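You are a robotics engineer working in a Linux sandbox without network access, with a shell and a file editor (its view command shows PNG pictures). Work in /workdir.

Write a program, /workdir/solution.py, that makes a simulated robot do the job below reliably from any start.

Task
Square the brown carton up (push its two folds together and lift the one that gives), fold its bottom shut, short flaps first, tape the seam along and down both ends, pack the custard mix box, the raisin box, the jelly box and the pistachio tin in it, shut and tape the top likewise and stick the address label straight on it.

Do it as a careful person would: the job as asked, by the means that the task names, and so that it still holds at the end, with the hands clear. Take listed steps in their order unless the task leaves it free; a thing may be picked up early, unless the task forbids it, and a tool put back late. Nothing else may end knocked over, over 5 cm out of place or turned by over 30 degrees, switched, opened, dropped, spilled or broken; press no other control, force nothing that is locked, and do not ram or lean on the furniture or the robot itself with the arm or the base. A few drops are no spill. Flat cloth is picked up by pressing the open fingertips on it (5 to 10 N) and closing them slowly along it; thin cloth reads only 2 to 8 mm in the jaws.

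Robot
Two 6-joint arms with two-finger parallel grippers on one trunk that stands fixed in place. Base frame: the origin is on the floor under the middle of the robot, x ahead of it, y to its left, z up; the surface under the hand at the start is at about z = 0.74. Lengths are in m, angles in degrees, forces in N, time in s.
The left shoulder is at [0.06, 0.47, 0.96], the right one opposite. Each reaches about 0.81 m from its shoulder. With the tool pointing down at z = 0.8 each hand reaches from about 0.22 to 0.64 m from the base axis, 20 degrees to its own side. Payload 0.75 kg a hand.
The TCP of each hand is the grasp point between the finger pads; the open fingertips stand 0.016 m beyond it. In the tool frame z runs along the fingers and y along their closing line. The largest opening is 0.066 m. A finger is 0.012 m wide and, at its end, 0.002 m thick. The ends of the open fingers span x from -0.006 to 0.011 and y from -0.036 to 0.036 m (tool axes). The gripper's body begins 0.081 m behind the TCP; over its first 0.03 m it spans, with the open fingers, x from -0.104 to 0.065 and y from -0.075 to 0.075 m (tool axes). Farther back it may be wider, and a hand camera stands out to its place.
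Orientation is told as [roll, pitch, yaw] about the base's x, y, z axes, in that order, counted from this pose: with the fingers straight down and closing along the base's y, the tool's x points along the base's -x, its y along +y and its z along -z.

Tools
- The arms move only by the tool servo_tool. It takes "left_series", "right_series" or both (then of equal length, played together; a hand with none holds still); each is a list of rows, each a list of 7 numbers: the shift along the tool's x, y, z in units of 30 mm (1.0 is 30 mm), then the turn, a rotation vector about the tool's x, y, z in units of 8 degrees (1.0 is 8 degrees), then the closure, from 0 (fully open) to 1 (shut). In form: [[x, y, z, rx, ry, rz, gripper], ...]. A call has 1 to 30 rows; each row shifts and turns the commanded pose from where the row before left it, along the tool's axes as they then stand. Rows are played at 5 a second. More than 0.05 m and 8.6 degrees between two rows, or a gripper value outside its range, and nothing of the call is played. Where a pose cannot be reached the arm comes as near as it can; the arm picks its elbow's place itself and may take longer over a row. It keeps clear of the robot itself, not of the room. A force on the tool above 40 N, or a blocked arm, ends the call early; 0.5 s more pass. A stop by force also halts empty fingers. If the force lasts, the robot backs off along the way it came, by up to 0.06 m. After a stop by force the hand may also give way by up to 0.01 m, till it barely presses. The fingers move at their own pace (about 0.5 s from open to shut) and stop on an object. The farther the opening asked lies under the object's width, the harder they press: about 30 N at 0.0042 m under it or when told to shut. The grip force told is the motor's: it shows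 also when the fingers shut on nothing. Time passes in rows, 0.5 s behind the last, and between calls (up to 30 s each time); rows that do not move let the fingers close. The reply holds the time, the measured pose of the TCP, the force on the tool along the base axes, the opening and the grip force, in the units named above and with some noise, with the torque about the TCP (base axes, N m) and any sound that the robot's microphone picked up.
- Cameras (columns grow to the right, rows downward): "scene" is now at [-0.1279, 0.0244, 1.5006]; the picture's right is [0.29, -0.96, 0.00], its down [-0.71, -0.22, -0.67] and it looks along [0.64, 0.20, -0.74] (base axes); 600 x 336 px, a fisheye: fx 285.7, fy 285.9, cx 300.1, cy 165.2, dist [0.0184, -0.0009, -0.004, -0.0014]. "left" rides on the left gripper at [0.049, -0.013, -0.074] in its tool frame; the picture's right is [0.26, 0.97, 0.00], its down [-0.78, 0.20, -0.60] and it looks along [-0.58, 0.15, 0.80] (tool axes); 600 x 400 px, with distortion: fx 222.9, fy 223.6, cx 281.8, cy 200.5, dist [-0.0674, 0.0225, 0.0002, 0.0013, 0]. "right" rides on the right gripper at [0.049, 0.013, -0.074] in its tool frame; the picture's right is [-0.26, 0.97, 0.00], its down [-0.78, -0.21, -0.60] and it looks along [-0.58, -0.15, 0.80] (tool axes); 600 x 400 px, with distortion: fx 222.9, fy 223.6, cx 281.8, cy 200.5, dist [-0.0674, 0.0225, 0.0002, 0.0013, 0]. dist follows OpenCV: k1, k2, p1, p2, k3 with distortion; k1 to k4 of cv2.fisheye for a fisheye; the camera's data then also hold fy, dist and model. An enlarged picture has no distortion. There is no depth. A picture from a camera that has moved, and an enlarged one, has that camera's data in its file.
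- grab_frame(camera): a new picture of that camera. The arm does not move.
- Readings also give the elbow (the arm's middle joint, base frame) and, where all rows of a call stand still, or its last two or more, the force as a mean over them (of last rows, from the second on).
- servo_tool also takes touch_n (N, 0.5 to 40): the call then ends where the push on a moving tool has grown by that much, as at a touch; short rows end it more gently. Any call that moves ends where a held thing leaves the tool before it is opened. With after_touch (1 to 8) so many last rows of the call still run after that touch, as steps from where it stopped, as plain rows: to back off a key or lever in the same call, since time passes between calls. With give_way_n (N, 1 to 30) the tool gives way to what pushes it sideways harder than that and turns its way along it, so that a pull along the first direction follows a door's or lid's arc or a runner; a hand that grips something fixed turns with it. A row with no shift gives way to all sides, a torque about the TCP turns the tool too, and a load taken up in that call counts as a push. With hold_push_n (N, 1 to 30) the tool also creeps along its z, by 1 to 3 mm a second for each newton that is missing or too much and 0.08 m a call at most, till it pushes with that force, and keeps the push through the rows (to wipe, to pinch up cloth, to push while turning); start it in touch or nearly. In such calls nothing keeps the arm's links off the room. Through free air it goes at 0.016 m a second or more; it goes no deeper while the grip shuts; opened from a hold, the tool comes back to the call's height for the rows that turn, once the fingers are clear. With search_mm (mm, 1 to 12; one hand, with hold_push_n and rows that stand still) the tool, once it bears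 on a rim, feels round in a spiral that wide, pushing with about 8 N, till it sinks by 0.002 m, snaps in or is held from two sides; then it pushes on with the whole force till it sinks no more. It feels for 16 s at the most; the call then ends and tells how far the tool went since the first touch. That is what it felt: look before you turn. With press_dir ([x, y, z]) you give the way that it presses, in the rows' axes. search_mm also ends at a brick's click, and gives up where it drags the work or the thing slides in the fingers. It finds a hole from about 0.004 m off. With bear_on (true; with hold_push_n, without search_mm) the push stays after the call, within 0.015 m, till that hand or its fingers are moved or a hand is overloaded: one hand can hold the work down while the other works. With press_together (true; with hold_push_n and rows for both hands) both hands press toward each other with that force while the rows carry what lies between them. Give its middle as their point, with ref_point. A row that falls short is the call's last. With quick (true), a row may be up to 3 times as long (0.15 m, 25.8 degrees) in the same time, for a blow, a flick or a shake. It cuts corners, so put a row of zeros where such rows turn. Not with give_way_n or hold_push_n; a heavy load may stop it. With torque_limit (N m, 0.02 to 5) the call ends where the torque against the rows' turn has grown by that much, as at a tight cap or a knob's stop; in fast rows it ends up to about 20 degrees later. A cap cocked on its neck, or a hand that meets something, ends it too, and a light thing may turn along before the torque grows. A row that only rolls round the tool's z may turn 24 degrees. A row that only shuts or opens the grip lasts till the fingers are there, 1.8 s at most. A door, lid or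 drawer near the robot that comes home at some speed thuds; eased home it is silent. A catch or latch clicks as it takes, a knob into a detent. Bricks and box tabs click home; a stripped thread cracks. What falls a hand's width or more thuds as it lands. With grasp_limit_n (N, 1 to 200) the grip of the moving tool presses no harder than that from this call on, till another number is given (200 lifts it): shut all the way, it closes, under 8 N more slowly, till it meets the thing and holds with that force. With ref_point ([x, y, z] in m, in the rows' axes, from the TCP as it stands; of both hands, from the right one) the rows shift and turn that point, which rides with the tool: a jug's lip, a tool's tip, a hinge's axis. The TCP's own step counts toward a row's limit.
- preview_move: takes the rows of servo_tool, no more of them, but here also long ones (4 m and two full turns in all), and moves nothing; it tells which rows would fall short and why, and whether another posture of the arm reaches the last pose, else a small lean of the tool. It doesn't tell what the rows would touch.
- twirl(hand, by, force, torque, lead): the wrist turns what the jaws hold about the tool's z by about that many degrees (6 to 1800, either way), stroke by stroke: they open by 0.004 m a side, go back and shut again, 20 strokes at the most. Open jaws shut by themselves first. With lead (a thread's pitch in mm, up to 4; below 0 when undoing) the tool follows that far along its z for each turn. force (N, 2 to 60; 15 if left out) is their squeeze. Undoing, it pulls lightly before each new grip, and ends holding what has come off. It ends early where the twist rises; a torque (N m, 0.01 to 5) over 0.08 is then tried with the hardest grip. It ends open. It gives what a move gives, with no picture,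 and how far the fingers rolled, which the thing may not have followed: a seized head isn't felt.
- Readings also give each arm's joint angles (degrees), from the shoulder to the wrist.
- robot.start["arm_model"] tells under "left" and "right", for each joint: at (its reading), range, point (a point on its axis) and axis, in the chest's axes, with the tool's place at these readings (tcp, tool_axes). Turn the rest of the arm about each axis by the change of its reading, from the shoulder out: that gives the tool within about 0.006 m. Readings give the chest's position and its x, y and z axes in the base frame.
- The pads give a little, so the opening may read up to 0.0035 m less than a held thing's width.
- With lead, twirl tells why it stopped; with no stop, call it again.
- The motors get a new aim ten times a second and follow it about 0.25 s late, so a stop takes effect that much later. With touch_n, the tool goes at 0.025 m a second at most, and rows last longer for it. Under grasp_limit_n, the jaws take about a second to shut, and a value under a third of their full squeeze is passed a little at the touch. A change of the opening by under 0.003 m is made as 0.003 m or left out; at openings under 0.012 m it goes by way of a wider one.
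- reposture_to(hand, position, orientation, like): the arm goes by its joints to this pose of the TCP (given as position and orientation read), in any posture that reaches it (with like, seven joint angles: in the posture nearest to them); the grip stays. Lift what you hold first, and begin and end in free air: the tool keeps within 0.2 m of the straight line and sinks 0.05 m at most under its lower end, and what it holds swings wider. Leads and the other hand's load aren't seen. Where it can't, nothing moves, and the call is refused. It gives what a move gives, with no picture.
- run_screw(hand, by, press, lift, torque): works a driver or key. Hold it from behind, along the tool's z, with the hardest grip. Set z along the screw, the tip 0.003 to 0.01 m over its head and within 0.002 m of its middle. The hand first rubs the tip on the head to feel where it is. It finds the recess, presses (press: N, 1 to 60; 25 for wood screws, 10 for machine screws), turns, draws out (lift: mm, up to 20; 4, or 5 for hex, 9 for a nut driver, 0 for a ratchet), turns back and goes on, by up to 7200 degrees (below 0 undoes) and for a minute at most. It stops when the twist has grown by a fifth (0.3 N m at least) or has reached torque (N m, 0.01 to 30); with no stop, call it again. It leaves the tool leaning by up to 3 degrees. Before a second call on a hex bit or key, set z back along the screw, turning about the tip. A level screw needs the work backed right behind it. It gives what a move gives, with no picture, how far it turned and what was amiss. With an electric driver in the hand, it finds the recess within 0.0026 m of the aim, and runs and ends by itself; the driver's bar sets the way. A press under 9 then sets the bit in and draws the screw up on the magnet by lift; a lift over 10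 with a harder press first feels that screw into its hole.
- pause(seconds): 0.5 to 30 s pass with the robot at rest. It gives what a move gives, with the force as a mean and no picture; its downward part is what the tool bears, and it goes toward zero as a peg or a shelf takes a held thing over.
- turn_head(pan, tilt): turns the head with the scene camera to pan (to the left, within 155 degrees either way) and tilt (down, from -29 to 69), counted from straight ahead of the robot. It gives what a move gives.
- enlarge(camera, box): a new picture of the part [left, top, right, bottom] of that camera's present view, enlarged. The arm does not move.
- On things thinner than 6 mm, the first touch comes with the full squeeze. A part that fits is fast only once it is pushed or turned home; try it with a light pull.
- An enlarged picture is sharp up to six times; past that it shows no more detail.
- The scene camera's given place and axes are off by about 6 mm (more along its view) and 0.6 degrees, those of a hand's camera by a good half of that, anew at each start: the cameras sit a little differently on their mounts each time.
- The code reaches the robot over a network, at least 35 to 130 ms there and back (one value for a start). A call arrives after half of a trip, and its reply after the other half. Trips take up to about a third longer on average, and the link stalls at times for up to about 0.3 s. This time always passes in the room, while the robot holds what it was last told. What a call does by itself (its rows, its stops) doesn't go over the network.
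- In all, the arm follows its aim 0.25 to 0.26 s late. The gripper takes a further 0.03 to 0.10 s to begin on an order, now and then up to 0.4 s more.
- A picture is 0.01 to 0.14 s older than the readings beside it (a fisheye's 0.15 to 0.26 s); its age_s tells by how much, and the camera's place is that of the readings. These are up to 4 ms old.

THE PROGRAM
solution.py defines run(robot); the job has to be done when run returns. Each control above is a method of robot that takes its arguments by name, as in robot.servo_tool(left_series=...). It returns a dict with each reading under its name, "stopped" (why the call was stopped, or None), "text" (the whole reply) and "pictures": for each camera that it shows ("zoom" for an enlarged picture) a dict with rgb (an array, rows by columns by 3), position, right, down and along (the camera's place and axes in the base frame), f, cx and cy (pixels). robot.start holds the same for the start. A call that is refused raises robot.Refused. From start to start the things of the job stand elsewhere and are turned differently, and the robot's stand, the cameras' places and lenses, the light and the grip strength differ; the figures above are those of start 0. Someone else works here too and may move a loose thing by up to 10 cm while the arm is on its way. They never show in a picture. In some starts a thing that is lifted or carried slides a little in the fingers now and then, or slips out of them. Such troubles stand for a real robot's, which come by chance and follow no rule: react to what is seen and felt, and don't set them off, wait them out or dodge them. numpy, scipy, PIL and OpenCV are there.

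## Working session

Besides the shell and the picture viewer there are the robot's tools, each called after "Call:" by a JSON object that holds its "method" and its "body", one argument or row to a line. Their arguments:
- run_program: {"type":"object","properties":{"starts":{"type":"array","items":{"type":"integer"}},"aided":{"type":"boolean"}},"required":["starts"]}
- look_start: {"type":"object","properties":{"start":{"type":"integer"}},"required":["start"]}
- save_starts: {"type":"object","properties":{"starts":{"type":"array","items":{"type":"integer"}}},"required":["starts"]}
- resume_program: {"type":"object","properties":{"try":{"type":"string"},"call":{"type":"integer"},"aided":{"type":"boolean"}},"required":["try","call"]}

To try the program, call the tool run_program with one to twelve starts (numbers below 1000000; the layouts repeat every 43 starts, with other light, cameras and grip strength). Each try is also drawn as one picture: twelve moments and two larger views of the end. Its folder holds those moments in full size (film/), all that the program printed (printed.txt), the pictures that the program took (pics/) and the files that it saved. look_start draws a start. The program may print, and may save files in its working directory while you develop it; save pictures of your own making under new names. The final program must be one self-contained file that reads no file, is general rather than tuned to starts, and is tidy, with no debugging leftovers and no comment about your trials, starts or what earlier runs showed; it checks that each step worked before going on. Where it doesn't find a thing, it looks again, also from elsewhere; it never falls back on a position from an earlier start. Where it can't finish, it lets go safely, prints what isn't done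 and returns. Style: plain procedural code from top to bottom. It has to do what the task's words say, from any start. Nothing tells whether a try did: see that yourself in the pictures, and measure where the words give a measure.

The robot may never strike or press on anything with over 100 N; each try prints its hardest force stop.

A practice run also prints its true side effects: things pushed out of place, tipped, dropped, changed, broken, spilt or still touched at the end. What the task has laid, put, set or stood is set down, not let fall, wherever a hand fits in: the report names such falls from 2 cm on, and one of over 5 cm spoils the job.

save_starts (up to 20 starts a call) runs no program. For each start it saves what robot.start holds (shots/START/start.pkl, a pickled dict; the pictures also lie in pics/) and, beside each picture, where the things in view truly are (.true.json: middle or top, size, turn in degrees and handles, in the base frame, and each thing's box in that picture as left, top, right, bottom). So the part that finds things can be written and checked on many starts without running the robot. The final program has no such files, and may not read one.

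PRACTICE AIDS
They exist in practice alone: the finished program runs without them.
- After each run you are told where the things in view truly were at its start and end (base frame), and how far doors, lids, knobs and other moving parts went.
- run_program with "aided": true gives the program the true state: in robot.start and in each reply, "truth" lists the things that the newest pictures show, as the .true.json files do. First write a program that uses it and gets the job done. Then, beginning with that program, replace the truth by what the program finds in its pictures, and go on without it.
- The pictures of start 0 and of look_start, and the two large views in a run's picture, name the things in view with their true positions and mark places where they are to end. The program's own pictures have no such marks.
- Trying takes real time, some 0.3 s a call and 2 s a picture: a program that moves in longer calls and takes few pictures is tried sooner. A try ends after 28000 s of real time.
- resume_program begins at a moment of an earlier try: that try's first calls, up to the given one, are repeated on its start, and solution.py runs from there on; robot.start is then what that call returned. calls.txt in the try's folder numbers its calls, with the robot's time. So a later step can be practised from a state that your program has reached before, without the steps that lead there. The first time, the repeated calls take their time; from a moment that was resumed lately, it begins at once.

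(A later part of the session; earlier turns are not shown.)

```bash
cd /workdir; cat s/30_carton.py
```

```text
# ---------------------------------------------------------------- the carton

LENGTH, WIDTH, WALL, FLAP = 0.21, 0.15, 0.106, 0.075
BOTTOM_UP, UPRIGHT, SHUT = WALL + FLAP, WALL + 0.001, 0.003


def carton_shape(numbers, rim, lying=False):
    """The numbers are the place, the shear and the inward angles of the left, right, far and near upper flap.

    A lying carton has its rim towards the robot, and its place is under the middle of that rim.
    """
    middle, along = frame_at(numbers)
    ahead = np.cross(along, Z)
    foot, across, up = (middle + ahead * rim + Z * 0.078, Z, -ahead) if lying else (middle, ahead, Z)
    across = across * cos(numbers[3]) + along * sin(numbers[3])
    shape = [np.array([foot + along * u + across * v + up * w
                       for u in (-0.108, 0.108) for v in (-0.0775, 0.0775) for w in (0.002, rim)])]
    for angle, out, half, side, span, length in zip(
            numbers[4:], (along, -along, across, -across), (0.107, 0.107, 0.077, 0.077),
            (across, across, along, along), (0.0715, 0.0715, 0.103, 0.103), (0.073, 0.073, 0.079, 0.079)):
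        shape.append(np.array([foot + up * rim + out * half + side * span * s + (up * cos(angle) - out * sin(angle)) * r
                               for s in (-1, 1) for r in (0, length)]))
    return [('brown', corners) for corners in shape]


def find_carton(place, rim, flaps=(0, 0, 0, 0), lying=False, shear=3):
    """The carton near a place; `flaps` is empty when it is shut."""
    def shape_at(numbers):
        return carton_shape(numbers, rim + SHUT * (len(flaps) == 0), lying)

    numbers = find('carton', shape_at, vec(*place[:3], 0, *flaps), [0.01, 0.01, 5, shear] + [10] * len(flaps), least=0.58)
    centre, along = frame_at(numbers)
    state['heap'] = (centre, 0.2, 0.16) if lying else (centre, 0.17, rim + FLAP * bool(len(flaps)))
    state['box'] = {'centre': centre, 'along': along, 'rim': rim, 'place': numbers[:3], 'shear': numbers[3],
                    'flaps': numbers[4:], 'lying': lying, 'shape': shape_at(numbers)}
    return state['box']


def find_again():
    """The carton as it was last seen, wherever it is now."""
    box = state['box']
    return find_carton(box['place'], box['rim'], box['flaps'], box['lying'])


def check_unmoved(what, shape):
    if not lies_at([close_up(grab('scene'), shape)], shape):
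        raise RuntimeError(f'the {what} is no longer where it was')


def leaning(towards, degrees, x):
    """Tool axes with the fingers down and the hand leaning towards a level direction."""
    return tool_axes(-Z * cos(degrees) - towards * sin(degrees), x)


def find_flat(near):
    """Place of the flat carton, with its heading pointing away from the printed wall."""
    place = find_thing('carton', near)
    picture = close_up(grab('scene'), flat_shape(place))
    middle, along = frame_at(place, TABLE + 0.008)
    u, v = np.meshgrid(np.arange(0.05, 0.15, 0.001), np.arange(-0.035, 0.035, 0.001))
    walls = [sample(picture['value'], project(picture, middle + side * along * u[..., None] + np.cross(along, Z) * v[..., None]))
             for side in (-1, 1)]
    ink = [np.nanmean(np.abs(np.diff(np.log(wall + 0.02)))) for wall in walls]
    print('ink', np.round(ink, 4))
    place = place + vec(0, 0, 180 * (ink[1] > ink[0]))
    return measure([picture], flat_shape, place, (0.01, 0.01, 5))[0]


def carry_flat(place, goal):
    """Takes the flat carton between the fingertips, by two opposite edges, and slides it towards the goal."""
    turn = wrap(goal[2] - place[2])
    quarters = np.round((90 - np.clip(turn / 2, -40, 40) - place[2]) / 90)
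    first, half = wrap(place[2] + 90 * quarters), 0.13 if quarters % 2 else 0.18
    turn = np.clip(first + turn, 42, 138) - first
    shift = np.append(goal[:2] - place[:2], turn)
    at_thin_fold = {0: 'left', 2: 'right'}.get(quarters % 4)
    aside = np.clip(0.27 - place[0] + half * abs(cos(first)) + 0.03, 0, 0.07)

    def hands(share, out=0.0, up=0.0, force=0.0):
        middle, across = frame_at(vec(*place[:2], first) + shift * share, TABLE + up)
        ahead = np.cross(across, Z)
        poses = {hand: in_reach(hand, middle + ahead * aside + across * SIDE[hand] * (half + 0.002 + out)
                                + Z * (0.002 if hand == at_thin_fold else 0.005), tool_axes(-Z, -ahead)) for hand in HANDS}
        return dict(poses, push={hand: -(across * SIDE[hand] + Z * 0.3 * (hand == at_thin_fold)) * force for hand in HANDS})

    arms['left']['grip'] = arms['right']['grip'] = 1.0
    swing(**hands(0, 0.012, 0.12))
    move(**hands(0, 0.012, 0.025), speed=0.02)
    settle(*HANDS)
    if lies_at([close_up(grab('scene'), flat_shape(place))], flat_shape(place)):
        move(**hands(0, 0.012), speed=0.008, free=False)
        for share in np.linspace(0, 1, 2 + int(abs(turn) / 15)):
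            move(**hands(share, force=6), speed=0.008, turn=3, free=False)
            brief(f'carry {share:.1f} {T("back wall")["centre"]} {T("inside")["yaw"]}')
            if np.linalg.norm(read_pose('left')[0] - read_pose('right')[0]) < 2 * half - 0.008:
                break
        move(**hands(share, 0.012), speed=0.006, free=False)
    move(shifted('left', Z * 0.14), shifted('right', Z * 0.14), speed=0.02)


def goods_edge():
    return min(shape_of(name, state['places'][name])[0][1][:, 1].min() for name in GOODS)


def fold_travel(place):
    """How far the left fold has to go to the right while the carton rises, to leave the left hand room."""
    middle, along = frame_at(place)
    return np.clip((middle + along * 0.18)[1] - min(-0.04, goods_edge() - 0.175), 0.03, 0.125)


def room_at(place):
    """The least gap that the flat carton and the hands at its folds would have at that place."""
    middle, along = frame_at(place)
    solids = [corners[::len(corners) // 16 + 1] for name in (*GOODS, 'tape gun') for _, corners in shape_of(name, state['places'][name])]
    points = np.vstack([np.linspace(corners[:, None], corners[None], 5).reshape(-1, 3) for corners in solids]) - middle
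    u, v = points @ along, np.abs(points @ np.cross(along, Z))
    gaps = [np.maximum(np.abs(u - centre) - length, v - width).min() for centre, length, width in ((-0.04, 0.29, 0.03), (0.01, 0.2, 0.14))]
    foot = middle + along * (0.18 - fold_travel(place))
    return min(*gaps, 0.712 - np.linalg.norm((foot - shoulder('left'))[:2]))


def lay_ready():
    """Brings the flat carton to where both hands can work on it. Gives its place."""
    goal = max((vec(x, y, angle) for x in np.arange(0.36, 0.42, 0.01) for y in np.arange(-0.26, -0.04, 0.01) for angle in range(81, 104, 4)),
               key=lambda place: min(room_at(place), 0.018) - np.abs(place - (0.395, -0.12, 93)) @ (0.03, 0.01, 0.0002))
    place = state['places']['carton']
    for _ in range(7):
        place = find_flat(place)
        print('flat', place, room_at(place), 'goal', goal, room_at(goal))
        if (np.abs(wrap(place - goal)) < (0.025, 0.04, 11)).all() and room_at(place) > min(room_at(goal), 0.014) - 0.009:
            return place
        carry_flat(place, goal)
        park(*HANDS)
        place = goal
    raise RuntimeError('the flat carton cannot be brought into place')


def square_up(place):
    """Pushes the two folds together, lifts the right one and bends the tube past square."""
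    middle, along = frame_at(place)
    ahead, travel = np.cross(along, Z), fold_travel(place)
    left_fold, right_fold = middle + along * 0.18, middle - along * 0.18

    def left_at(point, tilt=22):
        return in_reach('left', point, leaning(along, tilt, -ahead))

    def right_at(point, tilt=35):
        return point, leaning(-along, tilt, -ahead)

    def beside_folds(height):
        return left_at(left_fold + along * 0.012 + Z * height), right_at(right_fold - along * 0.012 + Z * (height + 0.008))

    def squeeze(angle, force, share=0.0, left_tilt=22, right_tilt=35):
        """Gives how far apart the fingertips are then."""
        foot = left_fold - along * travel * share
        rise = (Z * sin(angle) - along * cos(angle)) * np.interp(angle, (30, 55), (0, 0.008))
        fold = foot - along * (LENGTH + WIDTH * cos(angle)) + Z * (np.interp(angle, (9, 45), (0.01, 0.006)) + WIDTH * sin(angle))
        move(left_at(foot + rise + along * 0.002 + Z * 0.001, left_tilt), right_at(fold, right_tilt),
             speed=0.008 if angle else 0.004, free=False,
             push={'left': -along * force - Z * (2 + 0.2 * force) * (angle < 25), 'right': unit(foot - fold) * force})
        span = np.linalg.norm(read_pose('left')[0] - read_pose('right')[0])
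        LAST.clear(); brief(f'sq {angle} {force} w={wall()} span={span*1000:.0f}')
        return span

    arms['left']['grip'] = arms['right']['grip'] = 1.0
    swing(*beside_folds(0.15))
    move(*beside_folds(0.018))
    check_unmoved('carton', flat_shape(place))
    move(*beside_folds(0.001), speed=0.008, free=False)
    squeeze(0, 3)
    for force in (14, 18, 22):
        flat = squeeze(0, force)
        if min(flat, squeeze(9, force)) < 0.352:
            raise RuntimeError('a fingertip has slipped off its fold')
        squeeze(20, force - 3)
        if squeeze(30, force - 5, 0, 22, 40) < flat - 0.007:
            break
    else:
        raise RuntimeError('the fold does not give')
    for stage in ((45, 6, 0.1, 22, 45), (54, 4, 0.45, 24, 48), (62, 4, 0.75, 30, 50), (75, 3, 0.95, 44, 50),
                  (90, 3, 1, 46, 40), (98, 3, 1, 46, 30)):
        squeeze(*stage)
    corner = left_fold - along * (travel + LENGTH) + Z * 0.004

    def lean_on(angle, force):
        move(right=right_at(corner + WIDTH * (Z * sin(angle) - along * cos(angle)), 15), speed=0.01,
             push={'right': unit(along * 0.25 - Z) * force}, free=False)

    lean_on(100, 8)
    move(left=[shifted('left', along * 0.06 + Z * 0.08), left_at(corner + along * 0.41 + Z * 0.25)], speed=0.02)
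    for angle in (110, 122, 134):
        lean_on(angle, 5)
    pause(10)
    for angle in (120, 105, 97):
        lean_on(angle, 1)
    move(right=shifted('right', Z * 0.03), speed=0.008)
    move(right=shifted('right', Z * 0.1))


def stand_up(box, goal):
    """Takes the open carton by the long flap that ends up on the far side, and stands it at the goal."""
    along, ahead = box['along'], np.cross(box['along'], Z)
    turn = wrap(goal[2] - box['place'][2])
    middle, goal_along = frame_at(goal)
    last_edge = middle - np.cross(goal_along, Z) * WIDTH / 2
    if box['lying']:
        first_edge = box['centre'] + along * WIDTH / 2 * sin(box['shear']) + ahead * box['rim']
        stages = [(angle, 1 - cos(angle), min(1, angle / 60), lift)
                  for angle, lift in zip(range(0, 91, 10), (0, 0, 0.005, 0.01, 0.012, 0.012, 0.012, 0.012, 0.01, 0.006))]
    else:
        first_edge = box['centre'] - ahead * WIDTH / 2
        stages = [(90, 0, 0, 0), (90, 0, 0, 0.006), (90, 1, 1, 0.006)]

    def grasp(angle, shifted_by, turned_by, lift, back=0.0):
        side = rot(Z, turn * turned_by) @ along
        tube = rot(side, angle) @ np.column_stack([np.cross(side, Z), side, Z])
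        hinge = first_edge + (last_edge - first_edge) * shifted_by + tube @ vec(-box['rim'], 0, WIDTH + 0.005)
        fingers = rot(side, max(18, angle + 2)) @ np.cross(side, Z)
        return hinge + Z * lift - fingers * (0.019 + back), tool_axes(fingers, -side)

    arms['right']['grip'] = 0.0
    swing(right=grasp(*stages[0][:3], 0.1 * box['lying'], 0.095))
    move(right=grasp(*stages[0], 0.095), speed=0.02)
    check_unmoved('carton', box['shape'])
    move(right=grasp(*stages[0]), speed=0.015)
    pinch_card('right')
    move(right=[grasp(*stage) for stage in stages[1:]], speed=0.015, turn=5)
    move(right=grasp(90, 1, 1, -0.002), speed=0.004, free=False)
    jaws(right=0)
    move(right=shifted('right', Z * 0.09), speed=0.02)


def pinch_card(hand):
    jaws(**{hand: 1}, grasp_limit_n=200)
    brief(f'pinch {read_gap(hand)}')
    if not 0.0012 < read_gap(hand) < 0.006:
        raise RuntimeError('the fingers have missed the flap')


def box_point(box, u, v, z):
    """A point by its place along the seam, across it and over the rim."""
    return box['centre'] + box['along'] * u + np.cross(box['along'], Z) * v + Z * (box['rim'] + z)


def fold_short_flaps(box):
    """Folds both short flaps in at once, and leaves the open right hand on the two of them."""
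    along = box['along']
    ahead = np.cross(along, Z)
    aside = rot(Z, 4) @ along

    def left(angle, radius, v=0.0, out=0.0):
        u = LENGTH / 2 + 0.005 * cos(angle) - radius * sin(angle) + out
        return box_point(box, u, v, radius * cos(angle) - 0.002), leaning(aside, 55, -aside)

    def right(angle, v=0.0, out=0.0, radius=0.068):
        u = 0.033 - LENGTH / 2 - 0.003 * cos(angle) + (radius + 0.003) * sin(angle) - out
        return box_point(box, u, v, radius * cos(angle) - 0.002), tool_axes(-Z, -ahead)

    arms['left']['grip'], arms['right']['grip'] = 1.0, 0.0
    swing(left(0, 0.13, out=0.03), right(0, out=0.025, radius=0.13))
    check_unmoved('carton', box['shape'])
    move(left(0, 0.06, out=0.02), right(0, out=0.02, radius=0.064), speed=0.015)
    settle(*HANDS)
    for left_angle, radius, right_angle, v in ((0, 0.06, 0, 0), (20, 0.06, 20, 0), (45, 0.056, 40, 0), (70, 0.05, 55, 0.015),
                                               (97, 0.045, 70, 0.03), (97, 0.045, 94, 0.03)):
        force = 3.0 * (left_angle > 0)
        move(left(left_angle, radius, -v), right(right_angle, v), speed=0.006, free=False,
             push={'left': (-along * cos(left_angle) - Z * sin(left_angle)) * force * 1.2,
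                   'right': (along * cos(right_angle) - Z * sin(right_angle)) * force})
        brief(f'{left_angle} {fl(box)}')
    move(left=[shifted('left', along * 0.01 + Z * 0.03), shifted('left', along * 0.09 + Z * 0.06)], speed=0.015)
    brief(fl(box))


def fold_long_flaps(box):
    """Turns the near flap over the short ones, folds the far one and leaves the open right hand on the seam."""
    along = box['along']
    ahead = np.cross(along, Z)

    def pinch(angle, back=0.0):
        up = Z * cos(angle) + ahead * sin(angle)
        fingers = -up * cos(75) - along * sin(75)
        return box_point(box, 0.064, -WIDTH / 2 - 0.002, 0) + up * 0.046 - fingers * back, tool_axes(fingers, -up)

    def astride(z):
        return box_point(box, -0.005, 0, z), leaning(-along, 15, along)

    def far(angle, radius, lean, out=0.0):
        tip = box_point(box, -0.005, WIDTH / 2 + 0.004 - radius * sin(angle) + out, radius * cos(angle) + 0.002 * sin(angle))
        return tip - (ahead * cos(lean) - Z * sin(lean)) * 0.033, rot(along, lean) @ astride(0)[1]

    arms['left']['grip'] = 0.0
    far_open, near_open = box['flaps'][2:]
    swing(left=pinch(near_open, 0.08), flipped=['left'])
    settle('left')
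    move(left=pinch(near_open), speed=0.015)
    pinch_card('left')
    move(left=[pinch(angle) for angle in np.linspace(near_open, 56, 7)], turn=4, free=False)
    brief(f'{fl(box)}')
    move(right=[shifted('right', Z * 0.11), far(far_open, 0.1, 0, 0.02), far(far_open, 0.06, 15, 0.02)], speed=0.02)
    brief(fl(box))
    for angle, radius, lean in ((far_open, 0.06, 15), (far_open / 2 + 8, 0.06, 15), (15, 0.062, 15), (30, 0.062, 15), (42, 0.062, 15), (52, 0.057, 8)):
        force = (-ahead * cos(angle) - Z * sin(angle)) * 6.2 * (angle > far_open)
        move(arms['left']['aim'], far(angle, radius, lean), speed=0.006, free=False,
             push={'left': -force * vec(1, 1, 0) - Z * 6, 'right': force - Z * 2 * (angle > 10)})
        LAST.clear(); brief(f'{angle} {fl(box)}')
    move(arms['left']['aim'], astride(0.034), speed=0.006, free=False, push={'right': -Z * 8 - ahead * 3, 'left': ahead * 2})
    LAST.clear(); brief(fl(box))
    jaws(left=0.65)
    move(left=pinch(52, 0.1), speed=0.015)
    brief(fl(box))
    move(right=astride(0.002), speed=0.006, free=False, push={'right': -Z * 16})
    brief(fl(box))


def take_over_seam(box):
    """The open left hand holds both long flaps down, and the right one lets go."""
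    def astride(z, out=0.0):
        return box_point(box, 0.07 + out, 0, z), leaning(box['along'], 42, box['along'])

    arms['left']['grip'] = 0.0
    swing(left=astride(0.06, 0.06))
    move(left=astride(0.02), speed=0.02)
    move(left=astride(0.003), speed=0.006, free=False, push={'left': -Z * 14})
    arms['left']['holds'] = 'flaps'
    move(right=shifted('right', Z * 0.01), speed=0.005, free=False)
    move(right=shifted('right', Z * 0.06 - box['along'] * 0.04), speed=0.02)


def slide(box, goal):
    """Slides the standing carton between the open hands, each astride one of two opposite corners."""
    turn = wrap(goal[2] - box['place'][2])
    height = box['rim'] - 0.035

    def hands(share, out=0.0, up=0.0, force=0.0):
        along = rot(Z, turn * share) @ box['along']
        middle = box['centre'] + (frame_at(goal)[0] - box['centre']) * share + Z * (height + up)
        corner = along * 0.11 + np.cross(along, Z) * 0.077
        way = rot(Z, -45) @ along
        tips = corner + way * (out - 0.033)
        return {'left': (middle + tips + along * up, leaning(way, 55, way)),
                'right': (middle - tips, leaning(-way, 17, -way)),
                'push': {'left': -unit(corner) * force, 'right': unit(corner) * force}}

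    arms['left']['grip'] = arms['right']['grip'] = 0.0
    swing(**hands(0, 0.045, 0.07))
    check_unmoved('carton', box['shape'])
    move(**hands(0, 0.045), speed=0.02)
    move(**hands(0, force=3), speed=0.008, free=False)
    for share in (0.25, 0.5, 0.75, 1):
        move(**hands(share, force=3), speed=0.01, turn=3, free=False, wait=int(share))
        brief(fl(box))
    move(**hands(1, 0.045), speed=0.012, free=False)
    move(**hands(1, 0.045, 0.07))


def tip_over(box):
    """Lays the carton on its far wall: the left hand presses its foot down, the right one leads its near top edge."""
    along = box['along']
    ahead = np.cross(along, Z)
    foot = box['centre'] + ahead * 0.077

    def astride(angle, back=0.0):
        skew = 30 + angle * 0.38
        tips = ahead * (0.033 * cos(skew) - 0.154) + Z * (0.185 - 0.033 * sin(skew)) - along * 0.015
        lean = rot(along, angle - skew)
        return foot + rot(along, angle) @ tips + lean @ Z * (0.002 + back), lean @ leaning(-along, 50, along)

    def press(angle, up=0.0):
        tip = along * 0.025 - ahead * 0.018 + Z * (0.185 + up)
        return foot + rot(along, angle) @ tip, leaning(along, 45, along)

    arms['left']['grip'], arms['right']['grip'] = 0.85, 0.0
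    swing(press(0, 0.05), astride(0, 0.07))
    check_unmoved('carton', box['shape'])
    move(press(0, 0.015), astride(0, 0.01), speed=0.01)
    move(left=press(0), speed=0.005, free=False, push={'left': -Z * 6})
    for a in (6, 12, 18, 24):
        move(press(a), astride(a), speed=0.006, free=False, wait=0, push={'left': rot(along, a) @ -Z * (6 - a / 8)})
        brief(f"{a} tilt={T('back wall')['axis']} {T('inside')['top']}")
    move(left=[press(24, 0.03), shifted('left', along * 0.15 + Z * 0.08 - ahead * 0.06)], speed=0.02)
    for a in range(30,91,10):
        move(right=astride(a), speed=0.01, turn=4, free=False, wait=0); brief(f"{a} tilt={T('back wall')['axis']} {T('inside')['top']}")
    move(right=shifted('right', Z * 0.05 + ahead * 0.01), speed=0.01)
    move(right=shifted('right', Z * 0.04 - ahead * 0.12))


def spread_flaps(box):
    """Bends both long flaps outwards, so that a hand fits between them."""
    along = box['along']
    ahead = np.cross(along, Z)

    def hands(angle, inside=0.0, up=0.0, force=0.0):
        v, z = WIDTH / 2 - 0.004 + 0.06 * sin(angle) - inside, 0.06 * cos(angle) + 0.003 * sin(angle) + up
        return {'left': (box_point(box, 0.066 + up, v, z), leaning(along, 43, along)),
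                'right': (box_point(box, 0.06, -v, z), leaning(-along, 20, along)),
                'push': {hand: (ahead * SIDE[hand] * cos(angle) - Z * sin(angle)) * force for hand in HANDS}}

    arms['left']['grip'] = arms['right']['grip'] = 1.0
    swing(**hands(0, 0.02, 0.06))
    check_unmoved('carton', box['shape'])
    move(**hands(0, 0.02), speed=0.015)
    for angle in (0, 20, 40, 58):
        move(**hands(angle, force=3 * (angle > 0)), speed=0.008, free=False)
        brief(f'{angle} {fl(box)}')
    pause(8)
    move(**hands(25, 0.02), speed=0.01, free=False)
    move(**hands(25, 0.02, 0.08))
    brief(fl(box))
```

```bash
cd /workdir; cat s/50_pack.py s/60_label.py s/25_survey.py; cat dbg.py tail.py b.py x/k.py x/c.py x/a.py ed.py; ls x
```

```text
# ---------------------------------------------------------------- packing

HANDOVER = vec(0.29, -0.035, 0, TABLE)
FLOOR = TABLE + 0.008


def roomiest(hand, poses):
    """Of several poses, the one that leaves the joints most room."""
    def room(pose):
        joints = solve(hand, pose)
        if joints is None:
            return -999
        return min((joints - JOINT_LOW).min(), (JOINT_HIGH - joints).min(), 40) - abs(joints[5]) / 100
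    return max(poses, key=room)


def goods_grip(name, numbers, side, lean):
    """The hand over a thing at (x, y, heading, foot), with its camera towards that side."""
    return frame_at(numbers, numbers[3] + GOODS[name][1][2] - 0.016)[0], leaning(-side, lean, side)


def take_goods(hand, name, numbers, lean):
    """Looks, picks the thing up and lifts it a little. Gives its corners in the tool's axes."""
    def shape_at(numbers):
        return goods_shape(name, numbers, numbers[3])

    def grip(numbers):
        along = frame_at(numbers)[1]
        sides = (X, -X, Y, -Y)[:2 if lean else 4] if 'tin' in name else (along, -along)
        return roomiest(hand, [goods_grip(name, numbers, side, lean) for side in sides])

    spread, headings = (0.01, 0.01, 5, 0.005), range(0, 180, 10)
    for _ in range(6):
        place, axes = grip(numbers)
        arms[hand]['grip'] = 0.0
        swing(**{hand: (place + Z * 0.07, axes)}, wait=3)
        near = sight(hand, shape_at, numbers, spread, 0.06, headings)
        if near is None:
            park(hand)
            numbers = find(name, shape_at, numbers, (0.01, 0.01, 5, 0.0001), headings=headings)
            continue
        numbers, before = near, place
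        place, axes = grip(numbers)
        if np.linalg.norm(place - before) > 0.02 or np.linalg.norm(rotvec(axes.T @ arms[hand]['aim'][1])) > 25:
            continue
        move(**{hand: (place + Z * 0.028, axes)}, speed=0.015)
        settle(hand)
        if lies_at([grab(hand)], shape_at(numbers)) and move(**{hand: (place, axes)}, speed=0.006, touch_n=8):
            jaws(**{hand: 1}, grasp_limit_n=10)
            brief(f'take {name} {read_gap(hand)}')
            place, axes = read_pose(hand)
            held = (shape_at(numbers)[0][1] - place) @ axes
            if abs(read_gap(hand) - GOODS[name][1][1]) < 0.006 and move(**{hand: shifted(hand, Z * 0.03)}, speed=0.01):
                arms[hand].update(holds=name, load=held)
                return
            release(hand)
        move(**{hand: shifted(hand, Z * 0.07)}, speed=0.015)
    raise RuntimeError(f'the {name} cannot be picked up')


def set_down(hand, pose, height):
    """Lowers what the hand holds from that height till it stands, lets go and rises again."""
    place, axes = pose
    swing(**{hand: (place + Z * height, axes)})
    settle(hand); grab(hand); brief(f'over {read_gap(hand)}')
    done = move(**{hand: (place + Z * 0.012, axes)}, speed=0.006, touch_n=8)
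    brief(f'near {done}')
    move(**{hand: (place - Z * 0.001, axes)}, speed=0.004, free=False)
    brief('down')
    release(hand)
    move(**{hand: (place + Z * height, axes)}, speed=0.015)


def hand_over(hand, name):
    """Sets the thing down where both hands reach it."""
    lean = 10 * (hand == 'right')
    set_down(hand, roomiest(hand, [goods_grip(name, HANDOVER, side, lean) for side in (X, -X)]), 0.06)
    state['goods'][name] = HANDOVER
    park(hand)


def pack(name, end, foot):
    """Puts the thing into one end of the carton, that high over its floor."""
    box = bring_to(BENCH)
    if state['goods'][name] is not HANDOVER:
        take_goods('left', name, state['goods'][name], 0)
        hand_over('left', name)
    take_goods('right', name, HANDOVER, 10)
    inside = vec(*box_point(box, 0.046 * end, 0, 0)[:2], 0, FLOOR + foot)
    set_down('right', goods_grip(name, inside, box['along'] * end, 10), 0.21 - foot)
    park('right')
    print(inbox(name))
# ---------------------------------------------------------------- the label
# Its place is the middle of its free end, and its heading points to the other end.

FEEDER, LABEL_PINCH = TABLE + 0.075, 0.017


def label_shape(place, height=FEEDER, slopes=(0, 0, 0)):
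    """The label as three strips, each with its own slope."""
    end, along = frame_at(place, height)
    ends = np.cumsum([end] + [(along * cos(slope) - Z * sin(slope)) * 0.038 for slope in slopes], 0)
    return [('white', np.array([point + np.cross(Z, along) * v for point in pair for v in (-0.038, 0.038)]))
            for pair in zip(ends, ends[1:])]


def label_grip(hand, point, along, tilt, slip=np.zeros(3)):
    """The fingertips one over the other, pointing along the label; `slip` is their shift and turn in its plane."""
    frame = rot(np.cross(Z, along), tilt) @ rot(Z, heading(along))
    return point + frame @ vec(*slip[:2], 0), frame @ rot(Z, slip[2]) @ tool_axes(X, Y * SIDE[hand])


def label_skew(hand, place):
    """How far the hand turns from the label's length, so that its wrist bends to the side."""
    bearing = heading(frame_at(place)[0] - shoulder(hand))
    return SIDE[hand] * np.clip(14 - SIDE[hand] * wrap(place[2] - bearing), 0, 30)


def take_label():
    """Pinches the end that juts out of the feeder and peels the label off. Gives the hand that holds it, and its skew."""
    def grip(hand, depth, up=0.0, tilt=22):
        end, along = frame_at(place, FEEDER)
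        return label_grip(hand, end + along * depth + Z * up, along, tilt, vec(0, 0, label_skew(hand, place)))

    peel = ((0.016, 0.015, 18), (0.02, 0.03, 10), (0.028, 0.05, 8))
    place = find('label', label_shape, vec(0.53, 0.05, 0), reach=0.35)
    for _ in range(4):
        hand = 'left' if all(allowed(solve('left', grip('left', *stage))) for stage in ((0.02,), *peel)) else 'right'
        arms[hand]['grip'] = 0.0
        swing(**{hand: grip(hand, -0.05, 0.06)})
        move(**{hand: grip(hand, -0.012, 0.004)}, speed=0.015)
        settle(hand)
        if lies_at([close_up(grab('scene'), label_shape(place))], label_shape(place)):
            move(**{hand: grip(hand, 0.015)}, speed=0.008, touch_n=8)
            settle(hand)
            jaws(**{hand: 1}, grasp_limit_n=200)
            move(**{hand: [grip(hand, *stage) for stage in peel]}, speed=0.006, free=False)
            move(**{hand: grip(hand, -0.12, 0.13, 8)}, speed=0.015)
            if not lies_at([close_up(grab('scene'), label_shape(place))], label_shape(place), 0.88):
                arms[hand]['holds'] = 'label'
                return hand, label_skew(hand, place)
            jaws(**{hand: 0})
        move(**{hand: grip(hand, -0.08, 0.08)}, speed=0.02)
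        park(hand)
        place = find('label', label_shape, place)
    raise RuntimeError('the label cannot be taken from its feeder')


def stick_label(box, hand, skew):
    """Lays the label along the near half of the top; the other hand pins it there and presses it on."""
    other, side = HANDS[hand == 'left'], SIDE[hand]
    along = box['along'] * -side
    middle, slip = box_point(box, 0, -0.032, SHUT), vec(0, 0, skew)

    def hold(height, tilt, up=0.0):
        point = middle + along * (0.06 - np.sqrt(0.096 ** 2 - height ** 2)) + Z * (height + up)
        return {hand: label_grip(hand, point, along, tilt, slip)}

    def press(u):
        axes = leaning(along, 22 if other == 'right' else 42, box['along'])
        move(**{other: [shifted(other, Z * 0.012), (middle + along * u + Z * 0.014, axes)]}, speed=0.01, free=False, wait=0)
        move(**{other: (middle + along * u, axes)}, speed=0.005, free=False, push={other: -Z * 8})

    swing(**hold(0.045, 8, 0.06))
    move(**hold(0.045, 8, 0.008), speed=0.012)
    settle(hand)
    tips = read_pose(hand)[0]
    wanted = vec(*(tips - along * LABEL_PINCH)[:2], heading(along), 24, 29)
    found = sight('scene', lambda numbers: label_shape(numbers, tips[2] + 0.003, (8, *numbers[3:])), wanted,
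                  (0.004, 0.004, 6, 6, 6), 0.02, wanted[2] + np.arange(-24, 25, 6))
    if found is None:
        raise RuntimeError('the label is not seen in the hand')
    offset = rot(Z, -found[2]) @ (tips - frame_at(found)[0])
    slip = vec(offset[0] - LABEL_PINCH, offset[1], skew + wanted[2] - found[2])
    print('slip', slip)
    for height, tilt in ((0.045, 8), (0.03, 14), (0.018, 25), (0.009, 36)):
        move(**hold(height, tilt), speed=0.005, turn=3)
    arms[other]['grip'] = 0.35
    swing(**{other: (middle + along * 0.03 + Z * 0.06, leaning(along, 22 if other == 'right' else 42, box['along']))})
    for u in (0.045, 0.022, 0):
        press(u)
    release(hand, 0.8)
    move(**{hand: shifted(hand, Z * 0.012 - along * 0.03)}, speed=0.004, free=False)
    move(**{hand: shifted(hand, Z * 0.04 - along * 0.04)}, speed=0.015)
    park(hand)
    for u in (-0.022, -0.047):
        press(u)
    back_off(other, 0.015)
    move(**{other: shifted(other, Z * 0.06)})
    park(other)
    wanted = vec(*(middle - along * 0.057)[:2], heading(along))
    found = find('label', lambda place: label_shape(place, middle[2]), wanted, reach=0.04)
    if abs(wrap(found[2] - wanted[2], 180)) > 6:
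        raise RuntimeError('the label sits askew')
# ---------------------------------------------------------------- the things and the first survey
# A place on the table is (x, y, heading).

GOODS = {'custard mix box': ('yellow', (0.095, 0.052, 0.042)), 'pistachio tin': ('green', (0.055, 0.055, 0.043)),
         'jelly box': ('red', (0.078, 0.05, 0.028)), 'raisin box': ('purple', (0.072, 0.046, 0.03))}
BOARD = TABLE + 0.01
PARKED = {'left': (vec(0.33, 0.5, 1.0), DOWN), 'right': (vec(0.3, -0.64, 1.0), DOWN)}


def park(*hands):
    swing(**{hand: PARKED[hand] for hand in hands})


def frame_at(place, height=TABLE):
    """Middle and lengthwise direction of a thing at that place."""
    return vec(place[0], place[1], height), vec(cos(place[2]), sin(place[2]), 0)


def goods_shape(name, place, foot):
    colour, size = GOODS[name]
    top, along = frame_at(place, foot + size[2])
    lit = size - vec(0.0008, 0.0008, 0.002)
    return [(colour, drum(top, Z, lit[0] / 2 - 0.001, lit[2] - 0.001) if 'tin' in name else block(top, along, lit))]


def flat_shape(place):
    """The place is the middle between the two folds, and its heading points to the left one."""
    middle, along = frame_at(place)
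    panels = ((0.13, (0, 0.004), (0.179, 0.004)), (0.127, (0.03, 0.01), (0.179, 0.005)), (0.13, (-0.182, 0.011), (0.03, 0.012)))
    return [('brown', np.array([middle + along * u + np.cross(along, Z) * v + Z * z for u, z in ends for v in (-half, half)]))
            for half, *ends in panels]


def gun_shape(middle, axes):
    x, y, z = axes.T
    handle = np.array([middle + x * a + y * b + z * c
                       for a in (-0.1525, -0.0255) for b in (-0.0273, -0.0066) for c in (-0.014, 0.016)])
    return [('orange', drum(middle + x * 0.0364 + y * 0.0096 + z * 0.027, z, 0.0525, 0.0485)), ('red', handle)]


def lying_gun(place):
    return gun_shape(vec(place[0], place[1], TABLE + 0.029), rot(Z, place[2]))


def survey_poses(hand, targets, count):
    """Poses that look at the targets from postures as unlike each other as may be."""
    options = []
    for target in targets:
        for bearing in range(0, 360, 45):
            for rise in (45, 72):
                for roll in range(20, 360, 60):
                    pose = looking_at(hand, target, rot(Z, bearing) @ (X * cos(rise) + Z * sin(rise)), 0.28, rot(Z, roll) @ X)
                    q = solve(hand, pose)
                    if (allowed(q) and 28 < q[4] < 112 and 40 < q[2] < 135 and np.abs(q[[3, 5]]).max() < 130
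                            and 0.22 < pose[0][0] < 0.52 and clears(hand, q)):
                        options.append((q * (2, 2, 2, 1, 1, 0.6), pose))
    chosen = [min(options, key=lambda option: option[0][3] ** 2 + option[0][5] ** 2)]
    while len(chosen) < count:
        chosen.append(max(options, key=lambda option: min(np.linalg.norm(option[0] - q) for q, _ in chosen)))
    return [pose for _, pose in sorted(chosen, key=lambda option: option[0][5])]


def shape_of(name, place):
    if name in GOODS:
        return goods_shape(name, place, BOARD)
    return flat_shape(place) if name == 'carton' else lying_gun(place)


def find_thing(name, near=None):
    """Place of a thing as it lies at the start, sought near its last place or over its part of the table."""
    region, reach, headings = {'carton': ((0.4, -0.15, 90), 0.3, range(0, 180, 6)),
                               'tape gun': ((0.45, -0.52, 0), 0.3, range(0, 360, 10))
                               }.get(name, ((0.38, 0.2, 0), 0.33, range(0, 180, 10)))
    guess, reach = (vec(*region), reach) if near is None else (near, 0.13)
    return find(name, lambda place: shape_of(name, place), guess, reach=reach, headings=headings)


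def calibrate(pictures, places):
    """Finds how the joints and the cameras stand off their readings, and with that the places of the things."""
    def unpack(numbers):
        return (dict(zip(HANDS, numbers[:12].reshape(2, 6))), dict(zip(HANDS + ('scene',), numbers[12:30].reshape(3, 6))),
                dict(zip(places, numbers[30:].reshape(-1, 3))))

    def scene(numbers):
        offsets, mounts, spots = unpack(numbers)
        shape = [solid for name, place in spots.items() for solid in shape_of(name, place)]
        return [(placed(p, mounts[p['camera']], offsets.get(p['camera'])), shape) for p in pictures]

    guess = np.concatenate([np.zeros(30)] + list(places.values()))
    spread = ([0.4, 0.4, 0.4, 1, 1.5, 3.5] * 2 + ([0.002] * 3 + [0.3] * 3) * 2 + [0.005] * 3 + [0.5] * 3
              + [0.01, 0.01, 5] * len(places))
    numbers, share, _ = fit(scene, guess, spread, (0.025, 0.02, 0.012, 0.008, 0.005, 0.004))
    return unpack(numbers), share


def survey():
    """Finds the things, and looks at them with both hands to learn where the hands truly are."""
    park(*HANDS)
    turn_head(-4, 52)
    places = {name: find_thing(name) for name in (*GOODS, 'carton', 'tape gun')}
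    for _ in range(3):
        goods = vec(*np.mean([places[name][:2] for name in GOODS], 0), BOARD + 0.02)
        carton, gun = frame_at(places['carton'])[0], frame_at(places['tape gun'], TABLE + 0.03)[0]
        pictures = []
        for hand, targets in (('left', [goods, (goods + carton) / 2]), ('right', [carton, gun, (goods + carton) / 2])):
            for pose in survey_poses(hand, targets, 7):
                swing(**{hand: pose}, wait=3)
                pictures.append(grab(hand))
            park(hand)
        whole = grab('scene')
        pictures += [enlarge(whole, goods, 0.19), enlarge(whole, carton, 0.24), enlarge(whole, gun, 0.19)]
        moved = [name for name in places if not lies_at(pictures[-3:], shape_of(name, places[name]))]
        places.update({name: find_thing(name, places[name]) for name in moved})
        if moved:
            continue
        (offsets, mounts, spots), share = calibrate(pictures, places)
        print('CAL', share, offsets, mounts)
        if share > 0.55:
            state.update(mounts=mounts, places=spots, goods={name: np.append(spots[name], BOARD) for name in GOODS})
            for hand in HANDS:
                arms[hand].update(offset=offsets[hand], joints=arms[hand]['joints'] + offsets[hand])
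                arms[hand]['aim'] = chain(hand, arms[hand]['joints'])[0]
            return
    raise RuntimeError('the pictures of the hands and the head do not agree')


def lies_at(pictures, shape, least=0.35):
    """Whether the pictures show the shape where it is thought to be."""
    shift, share, count = measure(pictures, lambda shift: [(colour, corners + vec(*shift, 0)) for colour, corners in shape],
                                  (0, 0), (0.005, 0.005), (0.006, 0.004))
    print('  lies', np.round(shift * 1000, 1), round(share, 2), count)
    return share > least and count > 10 and np.linalg.norm(shift) < 0.004

# ======== debugging layer
import pickle, traceback, copy
np.set_printoptions(precision=4, suppress=True, linewidth=220)
_log=open('log.txt','w'); _dat=open('dat.pkl','wb'); TR={}; CALL=[0]
def print(*a):
    _log.write(' '.join(str(x) for x in a)+'\n'); _log.flush()
class Spy:
    def __init__(s,r): s.r=r; s.start=r.start; s.Refused=r.Refused; s.take(r.start)
    def take(s,r):
        if 'truth' in r: TR.update({t['name']:t for t in r['truth']})
    def __getattr__(s,n):
        def f(**k):
            dump()
            r=getattr(s.r,n)(**k); CALL[0]+=1; s.take(r)
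            short=[(a,b) for a,b in r.items() if 'out of reach' in a]
            if short: print('SHORT',CALL[0],short)
            if r.get('stopped'): print('STOP',CALL[0],r['stopped'][:110])
            std=('heard','right joints','left joints','time_s','left_','right_','chest','head','pictures','text','truth','stopped','taken')
            o={a:b for a,b in r.items() if not a.startswith(std+('stops so far',))}
            if o and n!='enlarge': print('   R',CALL[0],str(o)[:200])
            return r
        return f
def dump():
    if 'reply' in state:
        keep={k:v for k,v in state.items() if k not in('robot','reply') and not k.startswith('pic')}
        pickle.dump((CALL[0],copy.deepcopy(arms),{k:v for k,v in state['reply'].items() if k not in('pictures','text','arm_model')},dict(TR),keep),_dat); _dat.flush()
LAST={}
def ints(v): return ','.join(str(int(round(x))) for x in v)
def brief(tag=''):
    s=f'[{CALL[0]}] {tag}'
    for h in HANDS:
        p,R=read_pose(h); c=arms[h]['aim']
        if np.linalg.norm(LAST.get(h,0)-c[0])>1e-4: s+=f' |{h[0]} '+ints((p-Z*TABLE)*1000)+' e'+ints((p-c[0])*1000)+' F'+ints(read_force(h))
        LAST[h]=c[0]
    print(s)
def T(n=''): return TR['brown carton'+(' '+n if n else '')]
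def has(n): return 'brown carton '+n in TR
def wall():
    for n,t in TR.items():
        if 'wall' in n: return t['now'] if 'back' not in n else round(180-t['now'],1)
def fl(w='bottom'):
    if isinstance(w,dict): w='top' if w['rim']<.15 else 'bottom'
    if not has('inside'): return ''
    return ' '.join(f"{n[0]}={T(n+f' {w} flap')['now']:.0f}" for n in('left','right','front','back') if has(n+f' {w} flap'))+f" w={wall()} c={ints(vec(*T('inside')['top'])*1000)} {T('inside')['yaw']:.0f}"
def truebox():
    t=T('inside'); u=vec(-cos(t['yaw']),-sin(t['yaw']),0); u*=np.sign(u[1]); c=vec(*t['top']); c[2]=TABLE
    return c+u*(-.075*cos(wall())),u,np.cross(u,Z)
def tr(*names):
    for n,t in TR.items():
        if not names or any(x in n for x in names): print('   T',{k:v for k,v in t.items() if k not in('box','shut_open','moves')})
def shot(point,half=70,cam='scene'):
    p=grab(cam); return enlarge(p,point,half/p['f']*np.linalg.norm(point-p['position']))
def restore():
    if 'SAVED' in globals():
        a,k,t=pickle.loads(bytes.fromhex(SAVED)); [arms[h].update(a[h]) for h in a]; state.update(k)
        for n,v in t.items(): TR.setdefault(n,v)
def tbox(rim):
    c,u,_=truebox(); return dict(centre=c,along=u,rim=rim)

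NSEEN=[0]
def seen(p,shape_at,numbers,share,count):
    shape=shape_at(numbers); im=p['rgb'].copy(); f,n=contour(p,shape,4)
    if f:
        for u,v in project(p,contour_points(shape,f)): cv2.circle(im,(int(round(u)),int(round(v))),1,(0,255,255),-1)
    NSEEN[0]+=1; cv2.imwrite(f'seen_{NSEEN[0]:02}.jpg',im[...,::-1]); numbers=np.array(numbers)
    print(f'[{CALL[0]}] seen {NSEEN[0]} {p["camera"]}',ints(numbers[:2]*1000),np.round(numbers[2:],1),f'{share:.2f}',count)

def gun_note(tag):
    if 'red tape gun' not in TR or 'box' not in state: return brief(tag)
    t=TR['red tape gun']; c=vec(*t['centre']); d=unit(c-vec(*t['handles'][0])); P,R=read_pose('right'); hint=R@held_gun(state['gun'])[1][:,2]; best=None
    for a in np.arange(0,360,.5):
        n=rot(d,a)@unit(np.cross(d,X+Y*.1)); gx=rot(n,-10.3)@d
        e=abs(np.degrees(np.arccos(np.clip(n[2],-1,1)))-t['tilt'])+2*(1-n@hint)+abs(wrap(heading(gx)-t['yaw'],180))*.02
        if best is None or e<best[0]: best=(e,np.column_stack([gx,np.cross(n,gx),n]))
    M=best[1]; b,u,a=truebox(); o=c+M@ROLLER-b-Z*state['box']['rim']; e=P-arms['right']['aim'][0]; E=np.array([u,a,Z])
    print(f"[{CALL[0]}] {tag} true={ints(E@o*1000)} dR={ints(rotvec((R@held_gun(state['gun'])[1]).T@M))} c={ints(b[:2]*1000)}")

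def run(robot):
    robot=Spy(robot)
    try:
        wake_up(robot); restore(); main()
    except Exception: print(traceback.format_exc()[-800:])
    dump()
    if not state.get('keep'): robot.r.turn_head(pan=150,tilt=-20)
#!/usr/bin/env python3
"""b.py EXPERIMENT [RUN CALL]: build solution.py; CALL counts as in the log of that run; prints the resume arguments"""
import sys,glob,pickle,os,re
def rundir(n): return glob.glob(f"/workdir/runs/{n}" if "_" in n else f"/workdir/runs/{int(n):03d}_*")[0]
def load(n):
    f=open(rundir(n)+'/dat.pkl','rb'); o=[]
    while True:
        try: o.append(pickle.load(f))
        except EOFError: return o
def offset(n):
    m=re.search(r'^BASE=(\d+)',open(rundir(n)+'/solution.py').read(),re.M); return int(m.group(1)) if m else 0
def sources(): return ''.join(open(f).read()+'\n\n' for f in sorted(glob.glob('/workdir/s/*.py')))
if __name__=='__main__':
    src=sources()+open('dbg.py').read()
    for f in sys.argv[1].split(','): src+=open('x/'+f+'.py').read()
    if len(sys.argv)>2:
        assert int(sys.argv[3])<=load(sys.argv[2])[-1][0], 'beyond the end'
        d=[x for x in load(sys.argv[2]) if x[0]<=int(sys.argv[3])][-1]; base=offset(sys.argv[2])+int(sys.argv[3])
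        src+=f"\nBASE={base}\nSAVED='{pickle.dumps((d[1],d[4],d[3])).hex()}'\n"; pickle.dump(d,open('/tmp/from.pkl','wb'))
        print('resume',os.path.basename(rundir(sys.argv[2])),base)
    elif os.path.exists('/tmp/from.pkl'): os.remove('/tmp/from.pkl')
    src+=open('tail.py').read(); compile(src,'s','exec'); open('solution.py','w').write(src)
def where(): return '<'.join(f'{f.name}:{f.lineno}' for f in traceback.extract_tb(__import__('sys').exc_info()[2])[::-1][:5])
def inbox(n):
    t=TR[n]; c,u,a=truebox(); o=vec(*t['centre'])-c; return f"IN {n[:4]} uvz={ints(vec(o@u,o@a,o[2])*1000)} yaw={wrap(t['yaw']-heading(u),180):.0f} tilt={t.get('tilt')}"
def lab():
    t=TR['address label']; c,u,a=truebox(); o=vec(*t['centre'])-c
    return f"LAB uvz={ints(vec(o@u,o@a,o[2])*1000)} yaw={wrap(t['yaw']-heading(u),90):.0f} tilt={t.get('tilt')} z={t['foot_top_z']} c={ints(c[:2]*1000)}"
def stages(a=0,b=99):
    for i,s in list(enumerate(STEPS))[a:b]:
        print(f'== {i} {s[0]} [{CALL[0]}] t={state["reply"]["time_s"]}')
        if not attempt(*s): print('GAVE UP'); return
    print(f'== END [{CALL[0]}] t={state["reply"]["time_s"]}'); state['keep']=True
def main():
    place=state['places']['carton']
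    middle, along = frame_at(place); ahead=np.cross(along,Z)
    left_fold, right_fold = middle + along * 0.18, middle - along * 0.18
    def left_at(point): return in_reach('left', point, leaning(along, V['lt'], -ahead))
    def right_at(point): return point, leaning(-along, V['rt'], -ahead)
    def rep(t):
        LAST.clear(); brief(f'{t} w={wall()} z={T("right wall")["centre"][2] if has("right wall") else 0} span={np.linalg.norm(read_pose("left")[0]-read_pose("right")[0])*1000:.0f}')
    grab('scene')
    lo=-along*V.get('back',0)
    if 'grip' in V: jaws(left=V['grip'])
    off=-left_at(left_fold)[1][:,1]*np.sign(left_at(left_fold)[1][:,1]@along)*0.033*(1-V.get('grip',1))
    move(left_at(left_fold+off+along*0.012+Z*0.018), right_at(right_fold-along*0.012+Z*0.026))
    move(left_at(left_fold+off+along*0.012+Z*V['lz']), right_at(right_fold-along*0.012+Z*V['rz']), speed=0.008, free=False); rep('low')
    for angle,force in [(0,3),(0,7),(6,7)]+[(6,f) for f in range(9,30,2)]:
        fold = left_fold - along * (LENGTH + WIDTH * cos(angle)) + Z * (V['rz'] + WIDTH * sin(angle))
        move(left_at(left_fold+off+along*0.002+Z*V['lz']), right_at(fold), speed=0.004, push={'left':-along*force-Z*V['down'],'right':unit(left_fold-fold)*force}, free=False); rep(f'{force} {angle}')
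        if wall()>5 or np.linalg.norm(read_pose("left")[0]-read_pose("right")[0])<.32+ -0.03*('grip' in V): break
    shot(left_fold,30,'scene'); grab('left')
def main(): stages()
import glob
def rep(old,new,count=1):
    hits=[f for f in sorted(glob.glob('/workdir/s/*.py')) if old in open(f).read()]
    n=sum(open(f).read().count(old) for f in hits)
    assert n==count,(n,old)
    for f in hits:
        s=open(f).read(); open(f,'w').write(s.replace(old,new))
def fn(name,new):
    import re
    for f in sorted(glob.glob('/workdir/s/*.py')):
        s=open(f).read(); m=re.search(r'^def '+name+r'\(.*?(?=^\S|\Z)',s,re.S|re.M)
        if m:
            m=re.search(r'^def '+name+r'\([^\n]*\n(?:(?:[ \t][^\n]*)?\n)*',s,re.M)
            tail='\n\n' if m.end()<len(s) else ''
            open(f,'w').write(s[:m.start()]+(new.strip('\n')+'\n'+tail if new.strip() else '')+s[m.end():]); return
    raise KeyError(name)
a.py
b.py
c.py
d.py
g.py
k.py
p.py
track.py
v.py
```

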